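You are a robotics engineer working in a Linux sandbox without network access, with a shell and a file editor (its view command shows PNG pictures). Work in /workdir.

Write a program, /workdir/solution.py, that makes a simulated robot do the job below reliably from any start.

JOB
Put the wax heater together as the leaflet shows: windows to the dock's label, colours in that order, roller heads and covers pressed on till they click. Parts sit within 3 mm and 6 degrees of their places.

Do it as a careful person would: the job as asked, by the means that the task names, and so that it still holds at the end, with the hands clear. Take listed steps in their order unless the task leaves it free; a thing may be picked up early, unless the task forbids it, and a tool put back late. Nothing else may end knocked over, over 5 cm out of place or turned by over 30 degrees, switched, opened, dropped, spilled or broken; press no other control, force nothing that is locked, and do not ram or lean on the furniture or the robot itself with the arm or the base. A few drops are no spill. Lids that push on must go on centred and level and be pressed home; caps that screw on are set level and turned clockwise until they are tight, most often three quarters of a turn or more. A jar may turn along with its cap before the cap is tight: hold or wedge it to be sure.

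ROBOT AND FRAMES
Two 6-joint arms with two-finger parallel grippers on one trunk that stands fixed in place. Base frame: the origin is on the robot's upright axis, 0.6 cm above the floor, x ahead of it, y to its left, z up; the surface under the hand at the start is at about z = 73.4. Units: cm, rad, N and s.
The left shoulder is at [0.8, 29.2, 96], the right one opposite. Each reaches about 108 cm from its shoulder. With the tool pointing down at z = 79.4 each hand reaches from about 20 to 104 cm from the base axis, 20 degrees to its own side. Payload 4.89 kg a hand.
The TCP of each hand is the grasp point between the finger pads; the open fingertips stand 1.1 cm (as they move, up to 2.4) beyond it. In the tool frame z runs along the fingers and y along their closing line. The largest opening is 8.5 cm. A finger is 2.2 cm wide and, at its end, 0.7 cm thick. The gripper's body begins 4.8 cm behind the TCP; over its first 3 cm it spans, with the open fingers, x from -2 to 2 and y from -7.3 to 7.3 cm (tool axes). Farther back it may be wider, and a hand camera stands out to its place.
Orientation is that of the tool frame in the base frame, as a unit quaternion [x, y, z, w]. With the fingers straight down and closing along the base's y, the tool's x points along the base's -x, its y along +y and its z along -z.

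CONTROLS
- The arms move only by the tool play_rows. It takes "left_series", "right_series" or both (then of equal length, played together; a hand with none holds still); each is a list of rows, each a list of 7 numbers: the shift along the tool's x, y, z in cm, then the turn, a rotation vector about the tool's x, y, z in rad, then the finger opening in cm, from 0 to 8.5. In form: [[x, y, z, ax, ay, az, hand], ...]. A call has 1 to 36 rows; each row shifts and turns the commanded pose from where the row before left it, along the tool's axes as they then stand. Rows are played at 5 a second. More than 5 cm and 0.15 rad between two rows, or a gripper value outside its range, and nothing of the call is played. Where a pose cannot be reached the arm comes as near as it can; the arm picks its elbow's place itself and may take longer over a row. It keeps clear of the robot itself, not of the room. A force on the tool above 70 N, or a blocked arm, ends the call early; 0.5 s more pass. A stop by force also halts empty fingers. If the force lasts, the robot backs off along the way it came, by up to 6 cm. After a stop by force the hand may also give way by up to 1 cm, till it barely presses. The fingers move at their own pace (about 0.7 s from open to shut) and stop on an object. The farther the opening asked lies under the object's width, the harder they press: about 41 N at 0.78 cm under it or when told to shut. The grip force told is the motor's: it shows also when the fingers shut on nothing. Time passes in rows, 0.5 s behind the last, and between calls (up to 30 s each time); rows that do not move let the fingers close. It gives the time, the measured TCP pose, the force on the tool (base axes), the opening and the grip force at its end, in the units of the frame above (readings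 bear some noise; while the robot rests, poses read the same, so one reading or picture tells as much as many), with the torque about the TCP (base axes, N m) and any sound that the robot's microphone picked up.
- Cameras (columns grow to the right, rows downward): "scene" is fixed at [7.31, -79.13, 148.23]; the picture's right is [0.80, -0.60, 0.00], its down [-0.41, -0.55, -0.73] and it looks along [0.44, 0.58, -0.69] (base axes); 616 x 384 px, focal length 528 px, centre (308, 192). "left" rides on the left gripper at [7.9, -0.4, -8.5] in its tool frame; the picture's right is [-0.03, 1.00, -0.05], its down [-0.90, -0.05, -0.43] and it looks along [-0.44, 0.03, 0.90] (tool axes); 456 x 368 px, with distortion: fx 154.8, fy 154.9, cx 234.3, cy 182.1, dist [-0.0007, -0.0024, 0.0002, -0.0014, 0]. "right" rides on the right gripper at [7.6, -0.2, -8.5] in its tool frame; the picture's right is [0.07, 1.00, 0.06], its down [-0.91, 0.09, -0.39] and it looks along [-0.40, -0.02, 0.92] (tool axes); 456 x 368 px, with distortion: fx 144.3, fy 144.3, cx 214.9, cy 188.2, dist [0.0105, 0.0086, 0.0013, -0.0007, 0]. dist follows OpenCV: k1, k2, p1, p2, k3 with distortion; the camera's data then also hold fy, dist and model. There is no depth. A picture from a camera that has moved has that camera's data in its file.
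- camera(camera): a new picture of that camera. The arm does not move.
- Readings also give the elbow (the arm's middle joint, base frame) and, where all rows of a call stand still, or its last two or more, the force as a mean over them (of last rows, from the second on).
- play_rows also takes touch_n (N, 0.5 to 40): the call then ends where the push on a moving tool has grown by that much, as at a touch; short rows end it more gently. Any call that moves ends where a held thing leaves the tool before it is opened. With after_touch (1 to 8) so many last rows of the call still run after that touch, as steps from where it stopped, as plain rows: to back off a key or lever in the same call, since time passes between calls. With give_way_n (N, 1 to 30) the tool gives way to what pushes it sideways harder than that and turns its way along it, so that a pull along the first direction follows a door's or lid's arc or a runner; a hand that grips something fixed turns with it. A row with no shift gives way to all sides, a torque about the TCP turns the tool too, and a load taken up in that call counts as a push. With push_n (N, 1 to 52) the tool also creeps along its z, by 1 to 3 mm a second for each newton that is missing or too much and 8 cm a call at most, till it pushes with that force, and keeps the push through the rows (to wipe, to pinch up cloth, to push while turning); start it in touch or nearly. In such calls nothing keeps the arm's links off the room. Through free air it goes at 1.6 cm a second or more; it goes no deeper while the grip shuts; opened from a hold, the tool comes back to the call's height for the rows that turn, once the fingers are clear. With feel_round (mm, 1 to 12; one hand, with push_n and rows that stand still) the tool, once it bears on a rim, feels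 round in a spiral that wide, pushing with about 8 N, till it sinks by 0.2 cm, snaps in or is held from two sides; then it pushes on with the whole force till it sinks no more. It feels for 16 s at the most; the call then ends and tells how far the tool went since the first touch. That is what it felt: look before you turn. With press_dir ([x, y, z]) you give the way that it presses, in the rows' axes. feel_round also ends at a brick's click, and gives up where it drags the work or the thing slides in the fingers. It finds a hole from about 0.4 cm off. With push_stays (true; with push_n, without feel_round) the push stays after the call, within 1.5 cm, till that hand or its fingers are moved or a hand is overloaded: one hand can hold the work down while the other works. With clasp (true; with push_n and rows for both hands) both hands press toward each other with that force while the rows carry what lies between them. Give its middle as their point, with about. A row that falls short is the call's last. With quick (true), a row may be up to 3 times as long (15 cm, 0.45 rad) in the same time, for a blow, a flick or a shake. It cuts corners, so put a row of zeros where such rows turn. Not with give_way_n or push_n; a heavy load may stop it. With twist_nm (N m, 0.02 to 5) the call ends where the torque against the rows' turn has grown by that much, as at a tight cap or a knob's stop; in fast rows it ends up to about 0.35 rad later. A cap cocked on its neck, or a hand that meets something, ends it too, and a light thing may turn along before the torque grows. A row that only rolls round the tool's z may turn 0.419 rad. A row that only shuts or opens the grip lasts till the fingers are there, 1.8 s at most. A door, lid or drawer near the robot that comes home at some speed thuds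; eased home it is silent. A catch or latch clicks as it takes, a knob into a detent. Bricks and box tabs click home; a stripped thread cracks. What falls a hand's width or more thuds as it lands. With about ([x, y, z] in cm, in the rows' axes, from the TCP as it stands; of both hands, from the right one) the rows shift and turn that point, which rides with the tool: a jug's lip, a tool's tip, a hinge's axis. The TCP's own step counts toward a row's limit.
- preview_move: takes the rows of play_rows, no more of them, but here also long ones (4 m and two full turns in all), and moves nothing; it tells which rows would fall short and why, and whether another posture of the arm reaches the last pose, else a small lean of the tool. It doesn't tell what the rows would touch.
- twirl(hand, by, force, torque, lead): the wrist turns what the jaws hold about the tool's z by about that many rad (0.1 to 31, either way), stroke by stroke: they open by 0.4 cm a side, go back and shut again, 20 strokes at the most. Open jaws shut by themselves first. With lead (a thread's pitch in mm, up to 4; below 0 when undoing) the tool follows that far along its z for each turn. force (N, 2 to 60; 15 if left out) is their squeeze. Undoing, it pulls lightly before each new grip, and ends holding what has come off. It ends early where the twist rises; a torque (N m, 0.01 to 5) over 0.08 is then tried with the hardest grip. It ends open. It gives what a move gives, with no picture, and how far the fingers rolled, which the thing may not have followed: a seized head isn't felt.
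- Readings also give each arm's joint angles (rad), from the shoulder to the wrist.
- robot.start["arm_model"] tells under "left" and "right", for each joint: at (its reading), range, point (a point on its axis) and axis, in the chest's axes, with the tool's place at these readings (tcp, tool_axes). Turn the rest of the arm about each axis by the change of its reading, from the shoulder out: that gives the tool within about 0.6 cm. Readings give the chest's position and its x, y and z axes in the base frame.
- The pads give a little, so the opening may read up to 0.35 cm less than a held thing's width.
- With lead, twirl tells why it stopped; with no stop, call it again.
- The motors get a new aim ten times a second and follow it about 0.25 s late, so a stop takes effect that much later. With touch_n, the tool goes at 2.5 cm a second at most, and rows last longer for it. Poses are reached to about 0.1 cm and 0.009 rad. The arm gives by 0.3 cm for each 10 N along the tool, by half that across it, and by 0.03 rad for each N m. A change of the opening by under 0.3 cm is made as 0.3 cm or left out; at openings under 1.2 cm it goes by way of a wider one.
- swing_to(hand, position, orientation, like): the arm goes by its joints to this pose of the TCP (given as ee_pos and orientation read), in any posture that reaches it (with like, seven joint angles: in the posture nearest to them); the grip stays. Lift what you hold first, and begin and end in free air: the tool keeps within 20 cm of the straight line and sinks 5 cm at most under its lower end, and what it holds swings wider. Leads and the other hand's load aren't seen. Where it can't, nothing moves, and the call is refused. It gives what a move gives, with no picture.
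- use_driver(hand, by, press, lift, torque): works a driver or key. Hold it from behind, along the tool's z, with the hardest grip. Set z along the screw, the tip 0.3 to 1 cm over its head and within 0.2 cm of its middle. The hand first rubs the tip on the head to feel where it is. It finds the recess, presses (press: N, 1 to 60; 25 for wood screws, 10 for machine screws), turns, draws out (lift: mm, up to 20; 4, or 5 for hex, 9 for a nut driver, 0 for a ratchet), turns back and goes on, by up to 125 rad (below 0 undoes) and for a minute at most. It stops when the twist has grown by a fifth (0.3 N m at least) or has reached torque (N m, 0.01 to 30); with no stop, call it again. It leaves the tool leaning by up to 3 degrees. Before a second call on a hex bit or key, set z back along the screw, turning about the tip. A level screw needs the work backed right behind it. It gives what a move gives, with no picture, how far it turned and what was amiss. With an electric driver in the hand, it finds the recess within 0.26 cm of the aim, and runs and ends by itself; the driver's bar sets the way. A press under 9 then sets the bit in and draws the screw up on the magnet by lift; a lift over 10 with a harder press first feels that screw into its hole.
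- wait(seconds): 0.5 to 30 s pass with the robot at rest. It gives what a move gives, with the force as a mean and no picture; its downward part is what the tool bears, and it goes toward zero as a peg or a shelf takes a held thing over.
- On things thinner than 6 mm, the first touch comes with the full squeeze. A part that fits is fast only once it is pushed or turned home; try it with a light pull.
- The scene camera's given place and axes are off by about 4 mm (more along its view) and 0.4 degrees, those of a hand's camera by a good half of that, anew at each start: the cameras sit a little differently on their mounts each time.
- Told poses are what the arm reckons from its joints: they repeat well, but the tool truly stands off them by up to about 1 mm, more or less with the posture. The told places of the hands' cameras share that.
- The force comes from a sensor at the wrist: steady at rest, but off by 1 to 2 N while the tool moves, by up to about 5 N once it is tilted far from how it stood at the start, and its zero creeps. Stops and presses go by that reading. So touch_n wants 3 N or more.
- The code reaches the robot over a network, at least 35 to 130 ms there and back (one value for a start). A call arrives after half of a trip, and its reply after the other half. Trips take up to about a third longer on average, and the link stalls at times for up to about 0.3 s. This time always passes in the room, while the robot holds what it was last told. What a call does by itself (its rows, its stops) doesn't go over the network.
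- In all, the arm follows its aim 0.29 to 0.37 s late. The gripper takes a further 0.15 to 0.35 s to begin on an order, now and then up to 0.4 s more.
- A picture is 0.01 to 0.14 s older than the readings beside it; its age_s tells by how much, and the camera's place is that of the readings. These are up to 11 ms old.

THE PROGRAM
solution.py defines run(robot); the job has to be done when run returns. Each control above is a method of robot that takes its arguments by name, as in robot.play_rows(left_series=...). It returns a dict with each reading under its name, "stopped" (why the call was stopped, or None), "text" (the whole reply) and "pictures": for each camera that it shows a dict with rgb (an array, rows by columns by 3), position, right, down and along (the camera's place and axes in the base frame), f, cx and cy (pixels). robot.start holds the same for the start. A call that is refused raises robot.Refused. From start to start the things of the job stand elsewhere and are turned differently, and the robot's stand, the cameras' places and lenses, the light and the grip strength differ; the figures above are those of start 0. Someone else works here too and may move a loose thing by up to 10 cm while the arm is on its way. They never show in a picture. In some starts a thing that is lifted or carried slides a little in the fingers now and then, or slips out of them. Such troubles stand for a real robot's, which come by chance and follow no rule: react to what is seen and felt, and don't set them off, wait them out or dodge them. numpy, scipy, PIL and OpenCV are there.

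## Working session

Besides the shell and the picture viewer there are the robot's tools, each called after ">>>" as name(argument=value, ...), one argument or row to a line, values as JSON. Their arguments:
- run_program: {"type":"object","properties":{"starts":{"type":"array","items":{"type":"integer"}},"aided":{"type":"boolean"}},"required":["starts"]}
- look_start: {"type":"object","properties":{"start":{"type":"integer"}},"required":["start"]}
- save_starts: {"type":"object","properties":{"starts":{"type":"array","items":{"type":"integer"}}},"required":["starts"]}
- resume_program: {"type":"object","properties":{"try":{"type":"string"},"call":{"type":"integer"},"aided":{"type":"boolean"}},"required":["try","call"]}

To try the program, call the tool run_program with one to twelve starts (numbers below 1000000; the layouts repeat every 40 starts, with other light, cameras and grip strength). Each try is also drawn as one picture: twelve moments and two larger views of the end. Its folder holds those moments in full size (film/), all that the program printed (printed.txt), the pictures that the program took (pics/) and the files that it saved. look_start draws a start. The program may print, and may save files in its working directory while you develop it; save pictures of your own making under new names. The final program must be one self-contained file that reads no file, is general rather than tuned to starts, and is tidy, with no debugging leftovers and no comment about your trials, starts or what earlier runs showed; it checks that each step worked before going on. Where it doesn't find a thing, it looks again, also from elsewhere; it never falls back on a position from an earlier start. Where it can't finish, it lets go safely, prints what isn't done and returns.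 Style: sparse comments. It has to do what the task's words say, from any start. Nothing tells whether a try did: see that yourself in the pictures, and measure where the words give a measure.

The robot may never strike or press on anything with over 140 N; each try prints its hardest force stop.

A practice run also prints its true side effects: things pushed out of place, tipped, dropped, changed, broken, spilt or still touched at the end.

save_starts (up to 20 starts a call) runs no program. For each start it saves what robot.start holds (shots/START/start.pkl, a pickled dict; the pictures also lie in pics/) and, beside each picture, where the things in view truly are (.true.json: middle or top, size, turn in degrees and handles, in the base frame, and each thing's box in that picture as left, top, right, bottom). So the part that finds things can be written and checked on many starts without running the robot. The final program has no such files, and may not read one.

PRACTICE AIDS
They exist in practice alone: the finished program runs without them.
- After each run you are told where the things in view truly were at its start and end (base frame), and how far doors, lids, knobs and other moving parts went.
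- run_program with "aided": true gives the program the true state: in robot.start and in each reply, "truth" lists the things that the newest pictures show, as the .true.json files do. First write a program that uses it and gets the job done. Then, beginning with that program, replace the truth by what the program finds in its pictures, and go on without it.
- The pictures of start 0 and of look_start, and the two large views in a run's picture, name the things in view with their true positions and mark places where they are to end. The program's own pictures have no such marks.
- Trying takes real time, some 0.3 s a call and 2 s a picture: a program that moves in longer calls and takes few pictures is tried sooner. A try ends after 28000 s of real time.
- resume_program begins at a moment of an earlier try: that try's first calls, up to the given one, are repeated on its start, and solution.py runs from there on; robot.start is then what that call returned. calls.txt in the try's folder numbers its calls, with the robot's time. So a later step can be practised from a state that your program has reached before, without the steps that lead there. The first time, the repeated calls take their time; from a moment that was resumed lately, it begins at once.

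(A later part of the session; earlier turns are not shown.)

```bash
cd /workdir && cat src/a_geometry.py src/b_shapes.py src/c_views.py src/d_edges.py
```

```text
"""Assemble the roll-on wax heater: heaters, cartridges, roller heads, covers.

Units are cm and rad. Poses are 4x4 matrices in the base frame; a box is the
4x4 matrix that maps the cube [-1, 1]^3 onto it. A part's x is its width, y its
thickness and z points to its top. The dock's frame lies on the board under the
dock's middle, with x along the slots and the label on the -y side.
"""
import functools
import itertools
import re

import cv2
import numpy as np
from numpy.linalg import inv, norm
from scipy.spatial.transform import Rotation

X, Y, Z = np.eye(3)
HANDS = ('left', 'right')
CUBE = np.array(list(itertools.product((-1.0, 1.0), repeat=3)))
PAIRS = np.triu_indices(6, 1)


# ---------------------------------------------------------------- geometry

def unit(v):
    return v / np.maximum(norm(v, axis=-1, keepdims=True), 1e-9)


def dot(a, b):
    return (a * b).sum(-1)


def cross(a, b):
    return a[..., [1, 2, 0]] * b[..., [2, 0, 1]] - a[..., [2, 0, 1]] * b[..., [1, 2, 0]]


def pose_of(axes, origin):
    pose = np.eye(4)
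    pose[:3, :3], pose[:3, 3] = axes, origin
    return pose


def shift(x=0.0, y=0.0, z=0.0):
    return pose_of(np.eye(3), (x, y, z))


def turn(vector):
    return pose_of(cv2.Rodrigues(np.array(vector, float))[0], 0)


def spin(axis, degrees):
    return turn(axis * np.radians(degrees))


def turn_vector(pose):
    return Rotation.from_matrix(pose[:3, :3]).as_rotvec()


def turn_between(a, b):
    return unit(cross(a, b)) * np.arctan2(norm(cross(a, b)), a @ b)


def place(pose):
    return pose[..., :3, 3]


def tilt(tool):
    return np.arccos(np.clip(-tool[2, 2], -1, 1))


def apply(pose, points):
    return points @ pose[:3, :3].T + pose[:3, 3]


def nudged(pose, twist):
    """The pose shifted by twist[:3] and turned about its origin by twist[3:]."""
    return pose_of(turn(twist[3:])[:3, :3] @ pose[:3, :3], place(pose) + twist[:3])


def box(size, centre=(0, 0, 0)):
    return pose_of(np.diag(size) / 2, centre)


def span(xs, ys, zs):
    ends = np.array([xs, ys, zs], float)
    return box(np.ptp(ends, axis=1), ends.mean(1))


def rod(start, end, side, radius):
    run = (end - start) / 2
    return pose_of(np.column_stack([run + radius * unit(run), radius * side, radius * unit(cross(run, side))]),
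                   start + run)


def grown(boxes, margin):
    boxes = np.array(boxes, float)
    boxes[..., :3, :3] *= 1 + margin / norm(boxes[..., :3, :3], axis=-2, keepdims=True)
    return boxes


def gaps(first, second):
    """Clearance of every pair of boxes, negative where they overlap (a lower bound)."""
    a, b = np.reshape(first, (-1, 4, 4)), np.reshape(second, (-1, 4, 4))
    apart = place(a)[:, None] - place(b)
    reach = abs(a[:, :3, :3]).sum(2)[:, None] + abs(b[:, :3, :3]).sum(2)
    result = (abs(apart) - reach).max(2)
    i, j = np.nonzero(result < 4)
    if len(i):
        edges = np.concatenate([a[i, :3, :3], b[j, :3, :3]], 2)
        rows = edges.transpose(0, 2, 1)
        axes = unit(cross(rows[:, PAIRS[0]], rows[:, PAIRS[1]]) + 1e-6 * Z)
        result[i, j] = (abs(dot(axes, apart[i, j, None])) - abs(axes @ edges).sum(2)).max(1)
    return result


def hidden(eye, points, boxes):
    """Which points have one of the boxes between them and the eye."""
    result = np.zeros(points.shape[:-1], bool)
    for solid in boxes:
        back = inv(solid)
        start = apply(back, eye)
        ray = apply(back, points) - start + 1e-9
        one, two = (-1 - start) / ray, (1 - start) / ray
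        enter, leave = np.minimum(one, two).max(-1), np.maximum(one, two).min(-1)
        result |= (enter < leave) & (enter < 1) & (leave > 0)
    return result


def fingertip(opening):
    """How far the fingertips stand beyond the TCP."""
    return np.sqrt(5.75 ** 2 - (opening / 2 - 0.57) ** 2) - 3.3


def gripper_boxes(opening):
    """Pads, their backs, finger joints, links and body in the tool frame."""
    half, tip = opening / 2, fingertip(opening)
    swing = 0.58 - np.arcsin((half - 0.55) / 5.75)
    knuckle = np.array([0, 3.06 + 3.17 * np.cos(swing), 3.17 * np.sin(swing) - 8.35])
    joint = np.array([0, half + 2.57, tip - 5.1])
    link = pose_of(np.column_stack([2 * X, 2.2 * Y, (joint - knuckle) / 2]),
                   (joint + knuckle) / 2 - 1.4 * Y)
    finger = [span((-1.1, 1.1), (half, half + 0.8), (tip - 3.75, tip)),
              span((-0.8, 0.8), (half, half + 1.3), (tip - 4.5, tip - 1.0)),
              span((-1.9, 1.9), (half, half + 3.1), (tip - 5.8, tip - 3.9)), link]
    mirror = np.diag([1, -1, 1, 1])
    return np.array([side @ piece for piece in finger for side in (np.eye(4), mirror)]
                    + [span((-2, 2), (-6.8, 6.8), (-9.5, -5.8)),
                       span((-2, 2), (-3, 3), (-7, -4.8)),
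                       span((-3.9, 3.9), (-4.3, 4.3), (-30, -7.3))])


# ---------------------------------------------------------------- what things look like

def purple(view):
    logs = np.log(view.rgb)
    chroma = logs - logs[..., 1:2]
    grey = (np.ptp(logs, axis=2) < 0.3) & (view.clear > 0)
    red, _, blue = np.moveaxis(chroma - np.median(chroma[grey], 0), 2, 0)
    return (blue > 0.25) & (blue > red) & (red > 0.05)


def dock_glow(view):
    return view.rgb @ np.float32([0, -0.7, 1])


def channels(view):
    """Red, green and blue, scaled so that the board reads 1."""
    return np.moveaxis(view.rgb / view.camera.board, 2, 0)


def white(view):
    return np.maximum(channels(view).min(0), 0.7)


def yellow(view):
    r, g, b = channels(view)
    return np.minimum(r, g) - b


def pink(view):
    r, g, b = channels(view)
    return np.maximum(r - g + (np.minimum(b, 2 * r - 1.5 * b) - g) / 2, 0)


def green(view):
    r, g, b = channels(view)
    mat = view.camera.mat / view.camera.board
    return np.maximum(g * mat[2] / mat[1] - b - 2 * np.maximum(r - g, 0), 0)


def sheen(view):
    """Clear plastic is lighter and bluer than both the board and the mat."""
    r, g, b = channels(view)
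    mr, mg, mb = view.camera.mat / view.camera.board
    return np.minimum(3 * b - 2 * g + (g - r) * (1 - 3 * mb + 2 * mg) / max(mg - mr, 0.1), 2.2)


def bluish(view):
    r, g, b = (cv2.GaussianBlur(channel, (0, 0), 1.0) for channel in channels(view))
    mr, mg, mb = view.camera.mat / view.camera.board
    tint = b - g + (g - r) * (mg - mb) / max(mg - mr, 0.1)
    return np.minimum(0.7 + 10 * tint, 1.5 * (view.map(sheen) - 0.9))


def warmth(view):
    r, g, b = channels(view)
    mr, mg, mb = view.camera.mat / view.camera.board
    return 5 * g - 4 * b + (g - r) * (1 - 5 * mg + 4 * mb) / max(mg - mr, 0.1)


class Shape:
    """Boxes, each with the radii of its edges and a tone, cut into short pieces of edge.

    `feature` turns a view into an image in which the thing is bright. Upright
    faces show `side` of a top face's tone; a hole is a flat box with a low tone.
    """

    def __init__(self, feature, contrast, side, solids):
        self.feature, self.contrast, self.side = feature, contrast, side
        self.middles = np.array([place(solid) for solid, _, _ in solids])
        self.halves = np.array([np.diag(solid)[:3] + (0.01 if tone < 0.5 else 0) for solid, _, tone in solids])
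        self.tones = np.array([tone for _, _, tone in solids])
        pieces = {}
        for (solid, radii, _), k, one, two in itertools.product(solids, range(3), (-1, 1), (-1, 1)):
            run, a, b = (solid[:3, (k + i) % 3] for i in range(3))
            length = 2 * norm(run) - 0.3
            count = int(np.ceil(length / 1.7))
            for i in range(count):
                point = place(solid) + one * a + two * b + unit(run) * length * ((i + 0.5) / count - 0.5)
                pieces[tuple(point)] = (point, unit(run) * length / count, unit(one * a) + unit(two * b), radii[k])
        self.corner, self.along, self.outward, self.radius = map(np.array, zip(*pieces.values()))

    def shade(self, eye, up, points):
        """How bright the shape is along the rays to these points, all in its own frame."""
        ray = (points - eye + 1e-9)[:, None]
        enter = (self.middles - eye - np.sign(ray) * self.halves) / ray
        leave = (self.middles - eye + np.sign(ray) * self.halves) / ray
        depth = np.where(enter.max(2) < leave.min(2), enter.max(2), np.inf)
        each, solid = np.arange(len(points)), depth.argmin(1)
        face = enter[each, solid].argmax(1)
        light = np.maximum(-np.sign(ray[each, 0, face]) * up[face], 0)
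        return np.isfinite(depth.min(1)) * self.tones[solid] * (self.side + (1 - self.side) * light)

    def edges(self, eye, up):
        """The pieces that show from the eye: point, run, way to the bright side, weight."""
        sight = unit(eye - self.corner)
        across = unit(cross(self.along, sight))
        rise = self.shade(eye, up, self.corner + 0.12 * across) - self.shade(eye, up, self.corner - 0.12 * across)
        outline = (sight * self.outward).min(1, keepdims=True) < 0
        bulge = np.where(outline, across * np.sign(dot(across, self.outward))[:, None], unit(self.outward))
        points = self.corner + self.radius[:, None] * (bulge - self.outward)
        use = (abs(rise) > 0.1) & ((sight * self.outward).max(1) > 0)
        return points[use], self.along[use], (across * np.sign(rise)[:, None])[use], np.minimum(abs(rise[use]) / 0.6, 1)


TABLE = -1.2
SLOTS = (-7.6, 0.0, 7.6)
SHARP = (0, 0, 0)
DOCK = Shape(dock_glow, 12, 0.4, [(box((23.6, 7.6, 3.6), (0, 0, 1.8)), (0.1, 0.1, 0.6), 1)]
             + [(box((5.8, 3.6, 0), (x, 0, 3.6)), SHARP, 0.4) for x in SLOTS])


class Kind:
    """A kind of part.

    `glow` is a feature with the values between which it starts to look like one.
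    Seated, its middle is `home` above the board; its foot enters the seat at `mouth`.
    """

    def __init__(self, name, size, shape, glow, step, home, mouth, body=None):
        self.name, self.size, self.box, self.shape, self.glow = name, np.array(size), box(size), shape, glow
        self.step, self.home, self.mouth, self.depth = step, home, mouth, mouth - home + size[2] / 2
        self.body = self.box if body is None else body


def cartridge(colour, contrast):
    body, neck = box((4.7, 2.3, 10.4), (0, 0, -0.4)), box((4, 1.55, 0.8), (0, 0, 5.2))
    shape = Shape(colour, contrast, 0.45, [(body, (0, 0, 0.25), 1), (neck, SHARP, 1)])
    return Kind(colour.__name__ + ' cartridge', (4.7, 2.3, 11.2), shape, (colour, contrast / 2, 3 * contrast),
                step=1, home=9.25, mouth=11.85, body=body)


HEATER = Kind('heater', (5.6, 3.4, 10.6),
              Shape(white, 0.25, 0.35, [(box((5.6, 3.4, 10.6)), (0, 0, 0.3), 1),
                                        (box((4.9, 2.7, 0), (0, 0, 5.3)), SHARP, 0),
                                        (box((1.5, 0, 5.5), (0, -1.7, 1.4)), SHARP, -0.5),
                                        (box((0.45, 0, 5.3), (-1.5, -1.7, 1.35)), SHARP, -0.5),
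                                        (box((0.45, 0, 5.3), (1.5, -1.7, 1.35)), SHARP, -0.5)]),
              (white, 1.2, 2.6), step=0, home=6.55, mouth=3.6)
HEAD = Kind('roller head', (4.7, 2.3, 2.9),
            Shape(white, 0.3, 0.15, [(box((4.7, 2.3, 1.8), (0, 0, -0.55)), (0, 0, 0.1), 1),
                                     (box((4.5, 1.5, 1.8), (0, 0, 0.55)), (0.7, 0, 0), 0.6),
                                     (box((4.1, 1.7, 0), (0, 0, -1.45)), SHARP, -1)]),
            (white, 1.4, 2.6), step=2, home=15.45, mouth=14.85)
COVER = Kind('cover', (5.6, 3.4, 5.6), Shape(sheen, 0.25, 0.15, [(box((5.6, 3.4, 5.6)), (0.1, 0.1, 0.1), 1)]),
             (bluish, 0, 1), step=3, home=14.65, mouth=16.9)
CARTRIDGES = [cartridge(yellow, 0.2), cartridge(pink, 0.15), cartridge(green, 0.1)]

BOARD = span((-30, 30), (-21, 12), (-3, 0))
TABLE_TOP = span((-53, 120), (-24.8, 60), (-20, TABLE))
DOCK_BODY = box((23.6, 7.6, 3.6), (0, 0, 1.8))
STOPS = ([box((4.6, 9.6, 0.9), (x, 0, 0.45)) for x in (-9.1, 9.1)] + [box((25.6, 4.6, 0.9), (0, 0, 0.45))])
HOLDERS = [box(size, (24.5 + x, y + row, 1.1)) for row in (2, -7, -16) for size, x, y in (
    ((6.3, 0.6, 2.2), 0, -1.65), ((6.3, 0.6, 2.2), 0, 1.65), ((0.6, 3.9, 2.2), -2.85, 0), ((0.6, 3.9, 2.2), 2.85, 0))]
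FIXTURES = np.array([TABLE_TOP, BOARD, DOCK_BODY, *STOPS, *HOLDERS])
SCREENS = np.array([DOCK_BODY] + [box((6.3, 3.9, 2.2), (24.5, row, 1.1)) for row in (2, -7, -16)])


# ---------------------------------------------------------------- pictures

def sample(image, pixels):
    """The image at an array of pixel positions."""
    flat = pixels.reshape(-1, 2).astype(np.float32)
    padded = np.resize(flat, (len(flat) // 512 + 1, 512, 2))
    values = cv2.remap(image, padded, None, cv2.INTER_LINEAR, borderMode=cv2.BORDER_REPLICATE)
    return values.reshape(-1, *image.shape[2:])[:len(flat)].reshape(pixels.shape[:-1] + image.shape[2:])


def grid(xs, ys, z, step):
    x, y = np.meshgrid(np.arange(*xs, step), np.arange(*ys, step))
    return np.dstack([x, y, np.full_like(x, z)]).astype(np.float32)


class Camera:
    """A hand camera: its lens, the error of its mount and how it renders board and mat."""
    FIELD = 2.4

    def __init__(self, picture):
        self.focal = np.array([picture['f'], picture.get('fy', picture['f'])])
        self.centre = np.array([picture['cx'], picture['cy']]) - 0.5
        self.dist = np.array(picture.get('dist', np.zeros(5)), float)
        self.mount = np.zeros(6)
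        self.board = self.mat = None

    def project(self, points):
        depth = np.maximum(points[..., 2], 0.1)
        x, y = np.clip(points[..., 0] / depth, -4, 4), np.clip(points[..., 1] / depth, -4, 4)
        k1, k2, p1, p2, k3 = self.dist
        r = np.minimum(x * x + y * y, self.FIELD)
        radial = 1 + r * (k1 + r * (k2 + r * k3))
        bent = [x * radial + 2 * p1 * x * y + p2 * (r + 2 * x * x),
                y * radial + 2 * p2 * x * y + p1 * (r + 2 * y * y)]
        return np.stack(bent, -1) * self.focal + self.centre

    def clear_of(self, boxes, shape):
        """Mask of the pixels that look past boxes given in the camera's frame."""
        pixels = grid((1.5, shape[1]), (1.5, shape[0]), 0, 4)[..., :2]
        flat = ((pixels - self.centre) / self.focal).reshape(-1, 1, 2)
        rays = cv2.undistortPoints(flat, np.eye(3), self.dist).reshape(pixels.shape)
        far = 30 * np.dstack([rays, np.ones(rays.shape[:2])])
        clear = ~hidden(np.zeros(3), far, boxes) & (dot(rays, rays) < self.FIELD)
        mask = cv2.resize(clear.astype(np.float32), shape[::-1])
        return np.pad(mask[3:-3, 3:-3] > 0.5, 3).astype(np.uint8)


class View:
    def __init__(self, camera, picture, tool, opening):
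        self.camera, self.tool, self.raw = camera, tool, np.asarray(picture['rgb'], np.uint8)
        axes = np.column_stack([picture[key] for key in ('right', 'down', 'along')])
        self.told = pose_of(axes, picture['position'])
        gripper = inv(self.pose) @ tool @ grown(gripper_boxes(opening), 0.2)
        self.clear = camera.clear_of(gripper, self.raw.shape[:2])
        self.maps = {}

    @property
    def pose(self):
        return self.told @ nudged(np.eye(4), self.camera.mount)

    @property
    def eye(self):
        return apply(self.told, self.camera.mount[:3])

    @property
    def rgb(self):
        return cv2.GaussianBlur(self.raw.astype(np.float32), (0, 0), 0.6) + 1

    def project(self, points):
        return self.camera.project(apply(inv(self.pose), points))

    def sees(self, points, boxes=()):
        return (sample(self.clear, self.project(points)) > 0) & ~hidden(self.eye, points, boxes)

    def map(self, feature):
        if feature not in self.maps:
            self.maps[feature] = feature(self).astype(np.float32)
        return self.maps[feature]

    def values(self, image, points, boxes=()):
        """The image where these points appear; NaN where they are out of sight."""
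        pixels = self.project(points)
        values = sample(image, pixels)
        values[(sample(self.clear, pixels) == 0) | hidden(self.eye, points, boxes)] = np.nan
        return values


# ---------------------------------------------------------------- fitting shapes to edges

def edge_matches(shape, pose, view, boxes, reach):
    """Look for the shape's edges within `reach` cm of where the pose puts them.

    Gives, for each piece of edge in sight: its point, the pixels it moves across
    itself for each cm, how far off it was found, how clearly, and its weight.
    """
    point, along, across, weight = shape.edges(apply(inv(pose), view.eye), pose[2, :3])
    seen = view.sees(apply(pose, point), boxes)
    point, along, across = apply(pose, point[seen]), along[seen] @ pose[:3, :3].T, across[seen] @ pose[:3, :3].T
    line = view.project(point[:, None] + np.linspace(-0.4, 0.4, 7)[:, None] * along[:, None])
    slope = (view.project(point[:, None] + 0.01 * np.eye(3)) - line[:, 3:4]) / 0.01
    run = line[:, -1] - line[:, 0]
    normal = unit(run[:, ::-1] * (1, -1))
    normal *= np.sign(dot(dot(slope, normal[:, None]), across))[:, None]
    slope = dot(slope, normal[:, None])
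    width = np.clip(reach * norm(slope, axis=1), 1.0, 12)
    most = np.ceil(width.max(initial=1)) + 2
    steps = np.arange(-most, most + 0.1, 0.5)
    strip = line[:, None] + steps[:, None, None] * normal[:, None, None]
    profile = sample(view.map(shape.feature), strip).mean(2)
    rise = (profile[:, 4:] - profile[:, :-4]) / shape.contrast
    rise = np.maximum(rise, 0) if rise.ndim == 2 else norm(rise, axis=2)
    left, peak, right = rise[:, :-2], rise[:, 1:-1], rise[:, 2:]
    offset = steps[3:-3] + np.clip(0.25 * (right - left) / (2 * peak - left - right + 1e-6), -0.5, 0.5)
    strength = np.tanh(peak) * (peak >= left) * (peak > right)
    best = np.arange(len(point)), (strength * np.exp(-(offset / width[:, None]) ** 2)).argmax(1)
    return point, slope, offset[best], strength[best], weight[seen] * np.minimum(norm(run, axis=1) / 6, 1)


def solve(rows, offsets, weights, spread, prior, scale):
    """Robust least squares with a Gaussian prior of this spread around `prior`."""
    step = np.zeros(len(spread))
    stiff = 0.25 / np.square(spread)
    for _ in range(4):
        weight = weights / (1 + ((offsets - rows @ step) / scale) ** 2) ** 2
        step = np.linalg.solve((rows.T * weight) @ rows + np.diag(stiff),
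                               rows.T @ (weight * offsets) + stiff * prior)
    return step


def twist_rows(points, slopes, centre):
    return np.hstack([slopes, cross(points - centre, slopes)])


def calibrate(dock, views):
    """Fit the dock's pose and the mounts of the cameras together; gives the pose."""
    cameras = list(dict.fromkeys(view.camera for view in views))
    spread = [2, 2, 2, 1e-5, 1e-5, 0.1] + [0.07, 0.07, 0.15, 0.002, 0.002, 0.002] * len(cameras)
    for reach in (1.0, 1.0, 0.6, 0.4, 0.25, 0.2, 0.15):
        found = []
        for view in views:
            points, slopes, offsets, strength, weight = edge_matches(DOCK, dock, view, (), reach)
            rows = np.zeros((len(points), len(spread)))
            rows[:, :6] = twist_rows(points, slopes, place(dock))
            at = 6 + 6 * cameras.index(view.camera)
            rows[:, at:at + 6] = -twist_rows(points, slopes, view.eye) @ np.kron(np.eye(2), view.told[:3, :3])
            found.append((rows, offsets, strength * weight))
        prior = np.concatenate([np.zeros(6)] + [-camera.mount for camera in cameras])
        step = solve(*map(np.concatenate, zip(*found)), spread, prior, 6 * reach)
        dock = nudged(dock, step[:6])
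        for camera, change in zip(cameras, step[6:].reshape(-1, 6)):
            camera.mount += change
    return dock


def matches(shape, pose, views, boxes, reach):
    found = [edge_matches(shape, pose, view, boxes, reach) for view in views]
    return [np.concatenate(column) for column in zip(*found)]


def refine(shape, pose, views, boxes, freedom, reaches):
    """Move the pose onto the edges; the rows of `freedom` are the twists it may make."""
    moved = np.zeros(len(freedom))
    for reach in reaches:
        points, slopes, offsets, strength, weight = matches(shape, pose, views, boxes, reach)
        rows = twist_rows(points, slopes, place(pose)) @ freedom.T
        scale = np.maximum(reach * norm(slopes, axis=1), 0.8)
        step = solve(rows, offsets, strength * weight, np.ones(len(freedom)), -moved, scale)
        moved += step
        pose = nudged(pose, step @ freedom)
    return pose


def support(shape, pose, views, boxes):
    """What share of the shape's edges the pictures show, and how many more than by chance."""
    _, slopes, offsets, strength, weight = matches(shape, pose, views, boxes, 0.2)
    slack = 0.5 + 0.08 * norm(slopes, axis=1)
    shown = (strength * weight * np.exp(-(offsets / slack) ** 2)).sum()
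    return shown / (weight.sum() + 3), shown - 0.25 * weight.sum()
```

```bash
cd /workdir && cat src/e_search.py src/f_arms.py
```

```text
# ---------------------------------------------------------------- searching

def rectangles(image, size, step, count, band, ring=0.75):
    """The best places for a bright rectangle: (score, row, column, degrees) of each."""
    half = np.ceil((norm(size) / 2 + 2 * ring) / step) * step
    cells = grid((-half, half + step / 2), (-half, half + step / 2), 0, step)
    angles = np.arange(0, 90 if size[0] == size[1] else 180, 5 if max(size) > 8 else 10)
    scores = []
    for angle in angles:
        beyond = (abs(apply(spin(Z, -angle), cells)[..., :2]) - np.array(size) / 2).max(2)
        inside = np.clip(0.5 - beyond / step, 0, 1)
        around = np.clip(0.5 - (beyond - ring) / step, 0, 1) - inside
        inside -= np.clip(0.5 - (beyond + band) / step, 0, 1)
        scores.append(cv2.filter2D(image, -1, inside / inside.sum() - around / around.sum()))
    best = np.max(scores, 0)
    peaks = np.argwhere((best == cv2.dilate(best, np.ones((9, 9)))) & (best > 0.04))
    return sorted(((best[r, c], r, c, angles[np.argmax([s[r, c] for s in scores])]) for r, c in peaks),
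                  reverse=True)[:count]


def spot_dock(views):
    """Rough pose of the dock, label toward the robot, or None."""
    found = []
    for top in np.arange(76.5, 81.6, 1.0):
        plane = grid((20, 110), (-45, 45), top, 0.5)
        layers = np.array([view.values(view.map(purple), plane) for view in views])
        image = np.nansum(layers, 0) / (np.isfinite(layers).sum(0) + 0.2)
        found += [(score, angle, *plane[r, c])
                  for score, r, c, angle in rectangles(image, (23.6, 7.6), 0.5, 1, 5.0, 2.5)]
    if not found or max(found)[0] < 0.35:
        return None
    _, angle, x, y, top = max(found)
    return shift(x, y, top - 3.6) @ spin(Z, angle - 180)


def learn_colours(dock, views):
    """Note how each camera renders the board and the mat."""
    board = apply(dock, grid((-28, 28), (-20, 10), 0, 1.0))
    mat = apply(dock, np.vstack([grid(xs, (-20, 15), TABLE, 1.0) for xs in ((-48, -33), (33, 48))]))
    for camera in {view.camera for view in views}:
        camera.board, camera.mat = (
            np.nanmedian(np.vstack([view.values(view.rgb, points[norm(points - view.eye, axis=2) < 50])
                                    for view in views if view.camera is camera]), 0)
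            for points in (board, mat))


FLAT = np.diag([1, 1, 0, 0, 0, 0.3])[[0, 1, 5]]
FREE = np.diag([1, 1, 0.3, 0.05, 0.05, 0.3])
RESTS = (np.eye(4), spin(X, 90), spin(Y, 90))
FLIPS = (np.eye(4), spin(X, 180), spin(Y, 180), spin(Z, 180))


def nearest_views(views, pose, count=8):
    seeing = [view for view in views if view.sees(place(pose)[None])[0]]
    return sorted(seeing, key=lambda view: norm(view.eye - place(pose)))[:count]


def boxes_near(boxes, pose, radius):
    return [solid for solid in boxes if norm(place(solid) - place(pose)) < radius + norm(solid[:3, :3])]


def focus(glow, dock, views, plane):
    """The views laid over each other on a level plane, where only things at its height are sharp."""
    feature, low, high = glow
    points = apply(dock.astype(np.float32), plane)
    total, weights = 0, 0.05
    for view in views:
        layer = np.clip((view.values(view.map(feature), points) - low) / (high - low), 0, 1)
        weight = np.minimum(30 / norm(points - view.eye, axis=2), 1) ** 4 * np.isfinite(layer)
        total, weights = total + weight * np.nan_to_num(layer), weights + weight
    return total / weights


def leaflet_box(dock, views):
    """The space that the leaflet takes up behind the board, found by its white foot."""
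    plane = grid((-40, 50), (12, 36), TABLE + 0.3, 0.5)
    feet = [(r, c, (angle + 90) % 180 - 90) for score, r, c, angle
            in rectangles(focus((white, 1.2, 2.0), dock, views, plane), (42, 3), 0.5, 3, 1.5, 1.5)
            if score > 0.15 and abs(angle - 90) > 60]
    foot, width = shift(5, 15), 70
    if feet:
        r, c, angle = feet[0]
        foot, width = shift(*plane[r, c, :2]) @ spin(Z, angle), 48
    return dock @ foot @ pose_of([[width / 2, 0, 0], [0, 10, 6], [0, 0, 14.5]], (0, 13, 13.3))


def guesses(kind, dock, views, boxes, area, count):
    """Resting poses at which the top face looks like this kind from all sides."""
    found = []
    for rest, level in itertools.product(RESTS, (0, TABLE)):
        size = (abs(rest[:3, :3]) @ kind.size).round(2)
        plane = grid(*area, level + size[2] - 0.05, 0.25)
        image = focus(kind.glow, dock, views, plane)
        for score, r, c, angle in rectangles(image, size[:2], 0.25, 4 * count, 0.4 if kind is HEATER else 1.0):
            x, y, _ = plane[r, c]
            off_board = max(abs(x) - 30, abs(y + 4.5) - 16.5)
            pose = dock @ shift(x, y, level + size[2] / 2) @ spin(Z, angle) @ rest
            if (off_board > 0 if level else off_board < 3) and gaps(pose @ kind.box, boxes).min() > -0.8:
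                found.append((score, pose))
    return sorted(found, key=lambda guess: -guess[0])[:count]


def ground(x, y):
    return 0.0 if abs(x) < 30 and -21 < y < 12 else TABLE


class Fit:
    """A part fitted to the pictures: resting flat, or leaning where there is something to lean on."""
    REACHES = (0.7, 0.5, 0.3, 0.2)

    def __init__(self, kind, pose, dock, views, others):
        self.kind, self.views = kind, views
        self.boxes = boxes_near([*dock @ SCREENS, *others], pose, 15)
        props = [*dock @ FIXTURES, *others]
        axis = abs(pose[2, :3]).argmax()
        flat = nudged(pose, np.r_[0, 0, 0, turn_between(pose[:3, axis] * np.sign(pose[2, axis]), Z)])
        flat[2, 3] = dock[2, 3] + ground(*place(inv(dock) @ flat)[:2]) + kind.size[axis] / 2
        self.pose = refine(kind.shape, flat, views, self.boxes, FLAT, self.REACHES)
        self.share, self.evidence = support(kind.shape, self.pose, views, self.boxes)
        room = np.sort(gaps(self.pose @ kind.box, props)[0])
        levels = {ground(x, y) for x, y, _ in apply(inv(dock) @ self.pose @ box((1.6, 1.6, 1.6)), CUBE)}
        if self.share > 0.15 and (room[1] < 0.5 or len(levels) > 1):
            leaning = refine(kind.shape, pose, views, self.boxes, FREE, (0.7, 0.5, *self.REACHES[1:]))
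            share, evidence = support(kind.shape, leaning, views, self.boxes)
            rests = abs(gaps(leaning @ kind.box, props).min()) < 0.3
            if rests and evidence > self.evidence * (0.9 if room[0] < -0.25 else 1.2):
                self.pose, self.share, self.evidence = leaning, share, evidence


def search(kind, dock, views, others, area, count):
    """The best fits, up to `count`, for parts of a kind in an area of the dock's frame."""
    solid = [*dock @ FIXTURES[2:], *others]
    fits = []
    for _, pose in guesses(kind, dock, views, solid, area, 4 + 3 * count):
        near = nearest_views(views, pose)
        for flip in FLIPS[:1 if kind is COVER else 4 if kind is HEATER else 2] if near else ():
            fits.append(Fit(kind, pose @ flip, dock, near, others))
    found = []
    for fit in sorted(fits, key=lambda fit: -fit.evidence):
        if gaps(fit.pose @ kind.box, solid).min() > -0.5:
            found.append(fit)
            solid.append(fit.pose @ kind.box)
    return sorted(found, key=lambda fit: -fit.share)[:count]


def openness(pose, views, boxes):
    """How much a cover's -z end looks open: its floor shows light there, a wall dark and blue."""
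    points = apply(pose, grid((-1.8, 2), (-0.9, 1), -2.8, 0.45))
    total, weights = 0, 0
    for view in views:
        facing = unit(view.eye - points.mean((0, 1))) @ -pose[:3, 2]
        values = view.values(view.map(warmth), points, boxes)
        if facing > 0.2 and np.isfinite(values).mean() > 0.4:
            total, weights = total + facing * np.nanmedian(values), weights + facing
    return total / weights if weights else np.nan


def examine(kind, pose, dock, views, others):
    """Fit a part and tell which way round it is; gives the fit and how clear that is."""
    fit = Fit(kind, pose, dock, views, others)
    if kind is COVER:
        poses = [fit.pose @ spin(Y, 90 * quarter) for quarter in range(4)]
        scores = np.nan_to_num([openness(option, views, fit.boxes) for option in poses], nan=0.8)
        fit.pose = poses[scores.argmax()]
        return fit, np.diff(np.sort(scores))[-1]
    flips = FLIPS[1:] if kind is HEATER else FLIPS[1:2]
    fits = sorted([fit] + [Fit(kind, fit.pose @ flip, dock, views, others) for flip in flips],
                  key=lambda option: -option.evidence)
    return fits[0], 1 - fits[1].evidence / max(fits[0].evidence, 1)


# ---------------------------------------------------------------- arms

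TRUNK = np.array([span((-20, 17), (-58, 58), (60, 81))]
                 + [box((17, 17, 26), (6, y, 92)) for y in (-42, 42)])
OPEN = 8.5


class Arm:
    """Where one arm's links are for a pose of its tool, and how it gets from pose to pose."""

    def __init__(self, hand, eye):
        self.hand, self.eye = hand, eye
        self.sign = 1 if hand == 'left' else -1
        self.base, self.offset = np.array([6, 42 * self.sign, 96.0]), -13.4 * self.sign
        self.park = shift(42, 58 * self.sign, 112) @ spin(Z, 23 * self.sign) @ spin(Y, 180)
        self.grippers = {}

    def gripper(self, opening):
        if opening not in self.grippers:
            camera = box((8.6, 5.6, 7.4), self.eye + (-0.8, 0, -2.1))
            self.grippers[opening] = np.array([*gripper_boxes(opening), camera])
        return self.grippers[opening]

    def wrist(self, origin, z):
        """The wrist's centre, the normal of the arm's plane and the middle wrist axis."""
        centre = origin - 24.2 * z
        dx, dy, _ = centre - self.base
        pan = np.arctan2(dy, dx) - np.arcsin(self.offset / max(np.hypot(dx, dy), 13.4))
        normal = np.array([-np.sin(pan), np.cos(pan), 0])
        return centre, normal, cross(z, normal)

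    def roll(self, tool):
        zero = -self.wrist(place(tool), tool[:3, 2])[2]
        return np.arctan2(-zero @ tool[:3, 1], zero @ tool[:3, 0])

    def stretch(self, tool):
        """Distance from shoulder to wrist; infinite where the arm can't take the pose."""
        centre, normal, axis = self.wrist(place(tool), tool[:3, 2])
        out = centre - self.offset * normal - 10 * unit(axis) - self.base
        fine = (norm(axis) > 0.4 and abs(self.roll(tool)) < 2.95 and norm(out) < 79.7
                and out @ cross(normal, Z) > 14 and norm((centre - self.base)[:2]) > 24)
        return norm(out) if fine else np.inf

    def links(self, tool):
        """Boxes of the two wrist housings, the forearm and the upper arm."""
        centre, normal, axis = self.wrist(place(tool), tool[:3, 2])
        knee = centre - 10 * unit(axis)
        end = knee - self.offset * normal
        out = end - self.base
        along = (norm(out) ** 2 + 42.5 ** 2 - 39.2 ** 2) / (2 * norm(out))
        elbow = self.base + along * unit(out) + np.sqrt(max(42.5 ** 2 - along ** 2, 0)) * cross(unit(out), normal)
        return np.array([rod(centre, knee, normal, 4.3), rod(knee, end, unit(axis), 5),
                         rod(end, elbow, normal, 5), shift(*self.offset * normal) @ rod(elbow, self.base, normal, 6)])

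    def clearance(self, tool, opening, obstacles, load=None):
        """The least room around fingers, arm and load; coarse parts count as nearer."""
        if not np.isfinite(self.stretch(tool)):
            return -np.inf
        gripper, links = tool @ self.gripper(opening), self.links(tool)
        room = gaps([*gripper, *links[:3], gripper[0] if load is None else tool @ load], obstacles).min(1)
        return min(room[:6].min(), room[6:-4].min() - 0.4, room[-4:-1].min() - 1, room[-1],
                   gaps(gripper[-4:], links[2:]).min() - 1)

    def between(self, start, goal, share):
        """A pose on the straight way, with the wrist rolling within its range."""
        origin = place(start) + share * (place(goal) - place(start))
        z = turn(share * turn_between(start[:3, 2], goal[:3, 2]))[:3, :3] @ start[:3, 2]
        roll = self.roll(start) + share * (self.roll(goal) - self.roll(start))
        x = turn(z * roll)[:3, :3] @ -unit(self.wrist(origin, z)[2])
        return pose_of(np.column_stack([x, cross(z, x), z]), origin)

    def length(self, start, goal):
        """About how many rows a leg takes at full speed."""
        turning = np.hypot(self.roll(goal) - self.roll(start), norm(turn_between(start[:3, 2], goal[:3, 2])))
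        return max(norm(place(goal) - place(start)) / 4.5, turning / 0.14)

    def route(self, start, goal, opening, obstacles, load=None):
        """Waypoints of the lowest free way between two poses, or None."""
        def room(tool):
            return self.clearance(tool, opening, obstacles, load)

        def free(a, b, least):
            shares = np.linspace(0, 1, int(1.5 * self.length(a, b)) + 2)[1:]
            return all(room(self.between(a, b, share)) > least for share in shares)

        def raised(tool, height):
            rises = np.arange(max(height - tool[2, 3], 0), 0, -1.5)
            return next((shift(z=z) @ tool for z in rises if np.isfinite(self.stretch(shift(z=z) @ tool))), tool)

        ends = min(room(start) - 0.3, room(goal) - 0.3, 0.2)
        for least, inward in ((2.0, 0), (2.0, 1), (0.8, 0), (0.8, 1)):
            for height in min(start[2, 3], goal[2, 3]) + np.arange(0, 31, 3):
                way = [raised(start, height), raised(goal, height)]
                if inward:
                    middle = self.between(*way, 0.5)
                    middle[:2, 3] = (middle[:2, 3] + (45, 0)) / 2
                    middle[2, 3] = max(middle[2, 3], height)
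                    way.insert(1, middle)
                if (min(map(room, way)) > least and all(free(a, b, least) for a, b in zip(way, way[1:]))
                        and free(start, way[0], ends) and free(goal, way[-1], ends)):
                    return [*way, goal]
        return None


class Trouble(Exception):
    """A step did not work out."""


class Rig:
    """The robot's controls, in poses."""

    def __init__(self, robot):
        self.robot, self.state, self.clicked = robot, robot.start, False
        self.arms, self.cameras, self.asked = [], {}, dict.fromkeys(HANDS, OPEN)
        for hand in HANDS:
            picture = self.robot.camera(camera=hand)['pictures'][hand]
            self.cameras[hand] = Camera(picture)
            self.arms.append(Arm(hand, apply(inv(self.tool(hand)), np.array(picture['position']))))

    def tool(self, hand):
        axes = Rotation.from_quat(self.state[hand + '_orientation']).as_matrix()
        return pose_of(axes, self.state[hand + '_ee_pos'])

    def opening(self, hand):
        return float(np.clip(self.state[hand + '_opening'], 0, OPEN))

    def look(self, hand):
        picture = self.robot.camera(camera=hand)['pictures'][hand]
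        return View(self.cameras[hand], picture, self.tool(hand), self.opening(hand))

    def play(self, hand, steps, **options):
        """Play rows of shifts and turns; gives why they stopped, or None."""
        rows = [[*map(float, step), float(self.asked[hand])] for step in steps]
        for first in range(0, len(rows), 36):
            self.state = self.robot.play_rows(**{hand + '_series': rows[first:first + 36]}, **options)
            self.clicked |= bool(re.search('heard.*(snap|click)', self.state['text']))
            if self.state['stopped']:
                break
        return self.state['stopped']

    def grip(self, hand, opening):
        self.asked[hand] = opening
        self.play(hand, np.zeros((1, 6)))
        return self.opening(hand)

    def legs(self, arm, waypoints):
        """Rows for each leg of a way, easing in and out."""
        start = self.tool(arm.hand)
        for goal in waypoints:
            if arm.length(start, goal) < 0.005:
                continue
            for count in itertools.count(int(arm.length(start, goal)) + 3):
                pace = np.minimum(np.minimum(np.arange(count), np.arange(count)[::-1]) + 0.7, 2.5)
                poses = [start] + [arm.between(start, goal, share) for share in pace.cumsum() / pace.sum()]
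                steps = np.array([np.r_[place(step), turn_vector(step)] for step in inv(poses[:-1]) @ poses[1:]])
                if norm(steps[:, :3], axis=1).max() < 4.9 and norm(steps[:, 3:], axis=1).max() < 0.148:
                    break
                if count > 150:
                    raise Trouble('the wrist would have to flip over')
            yield list(steps)
            start = goal

    def follow(self, arm, waypoints):
        """Move through free air, and check that the tool arrived."""
        steps = sum(self.legs(arm, waypoints), [])
        for _ in range(3):
            stopped = self.play(arm.hand, steps + [np.zeros(6)])
            if stopped:
                raise Trouble(stopped)
            if norm(self.state[arm.hand + '_ft_force']) > 15:
                raise Trouble('the tool met something')
            left = arm.length(self.tool(arm.hand), waypoints[-1])
            if left < 0.2 and norm(place(self.tool(arm.hand)) - place(waypoints[-1])) < 0.25:
                return
            if left > 2:
                break
            steps = sum(self.legs(arm, waypoints[-1:]), [])
        raise Trouble('the arm fell short')

    def probe(self, hand, goal, force, step=0.4):
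        """Move straight and slowly until the goal or a touch; tells whether it touched."""
        move = inv(self.tool(hand)) @ goal
        count = min(int(norm(place(move)) / step) + 1, 36)
        return bool(self.play(hand, [np.r_[place(move), turn_vector(move)] / count] * count, touch_n=force))

    def press(self, hand, force, rows=5, **options):
        """Push straight down."""
        down = [float(v) for v in -self.tool(hand)[2, :3]]
        self.play(hand, np.zeros((rows, 6)), push_n=force, press_dir=down, **options)
```

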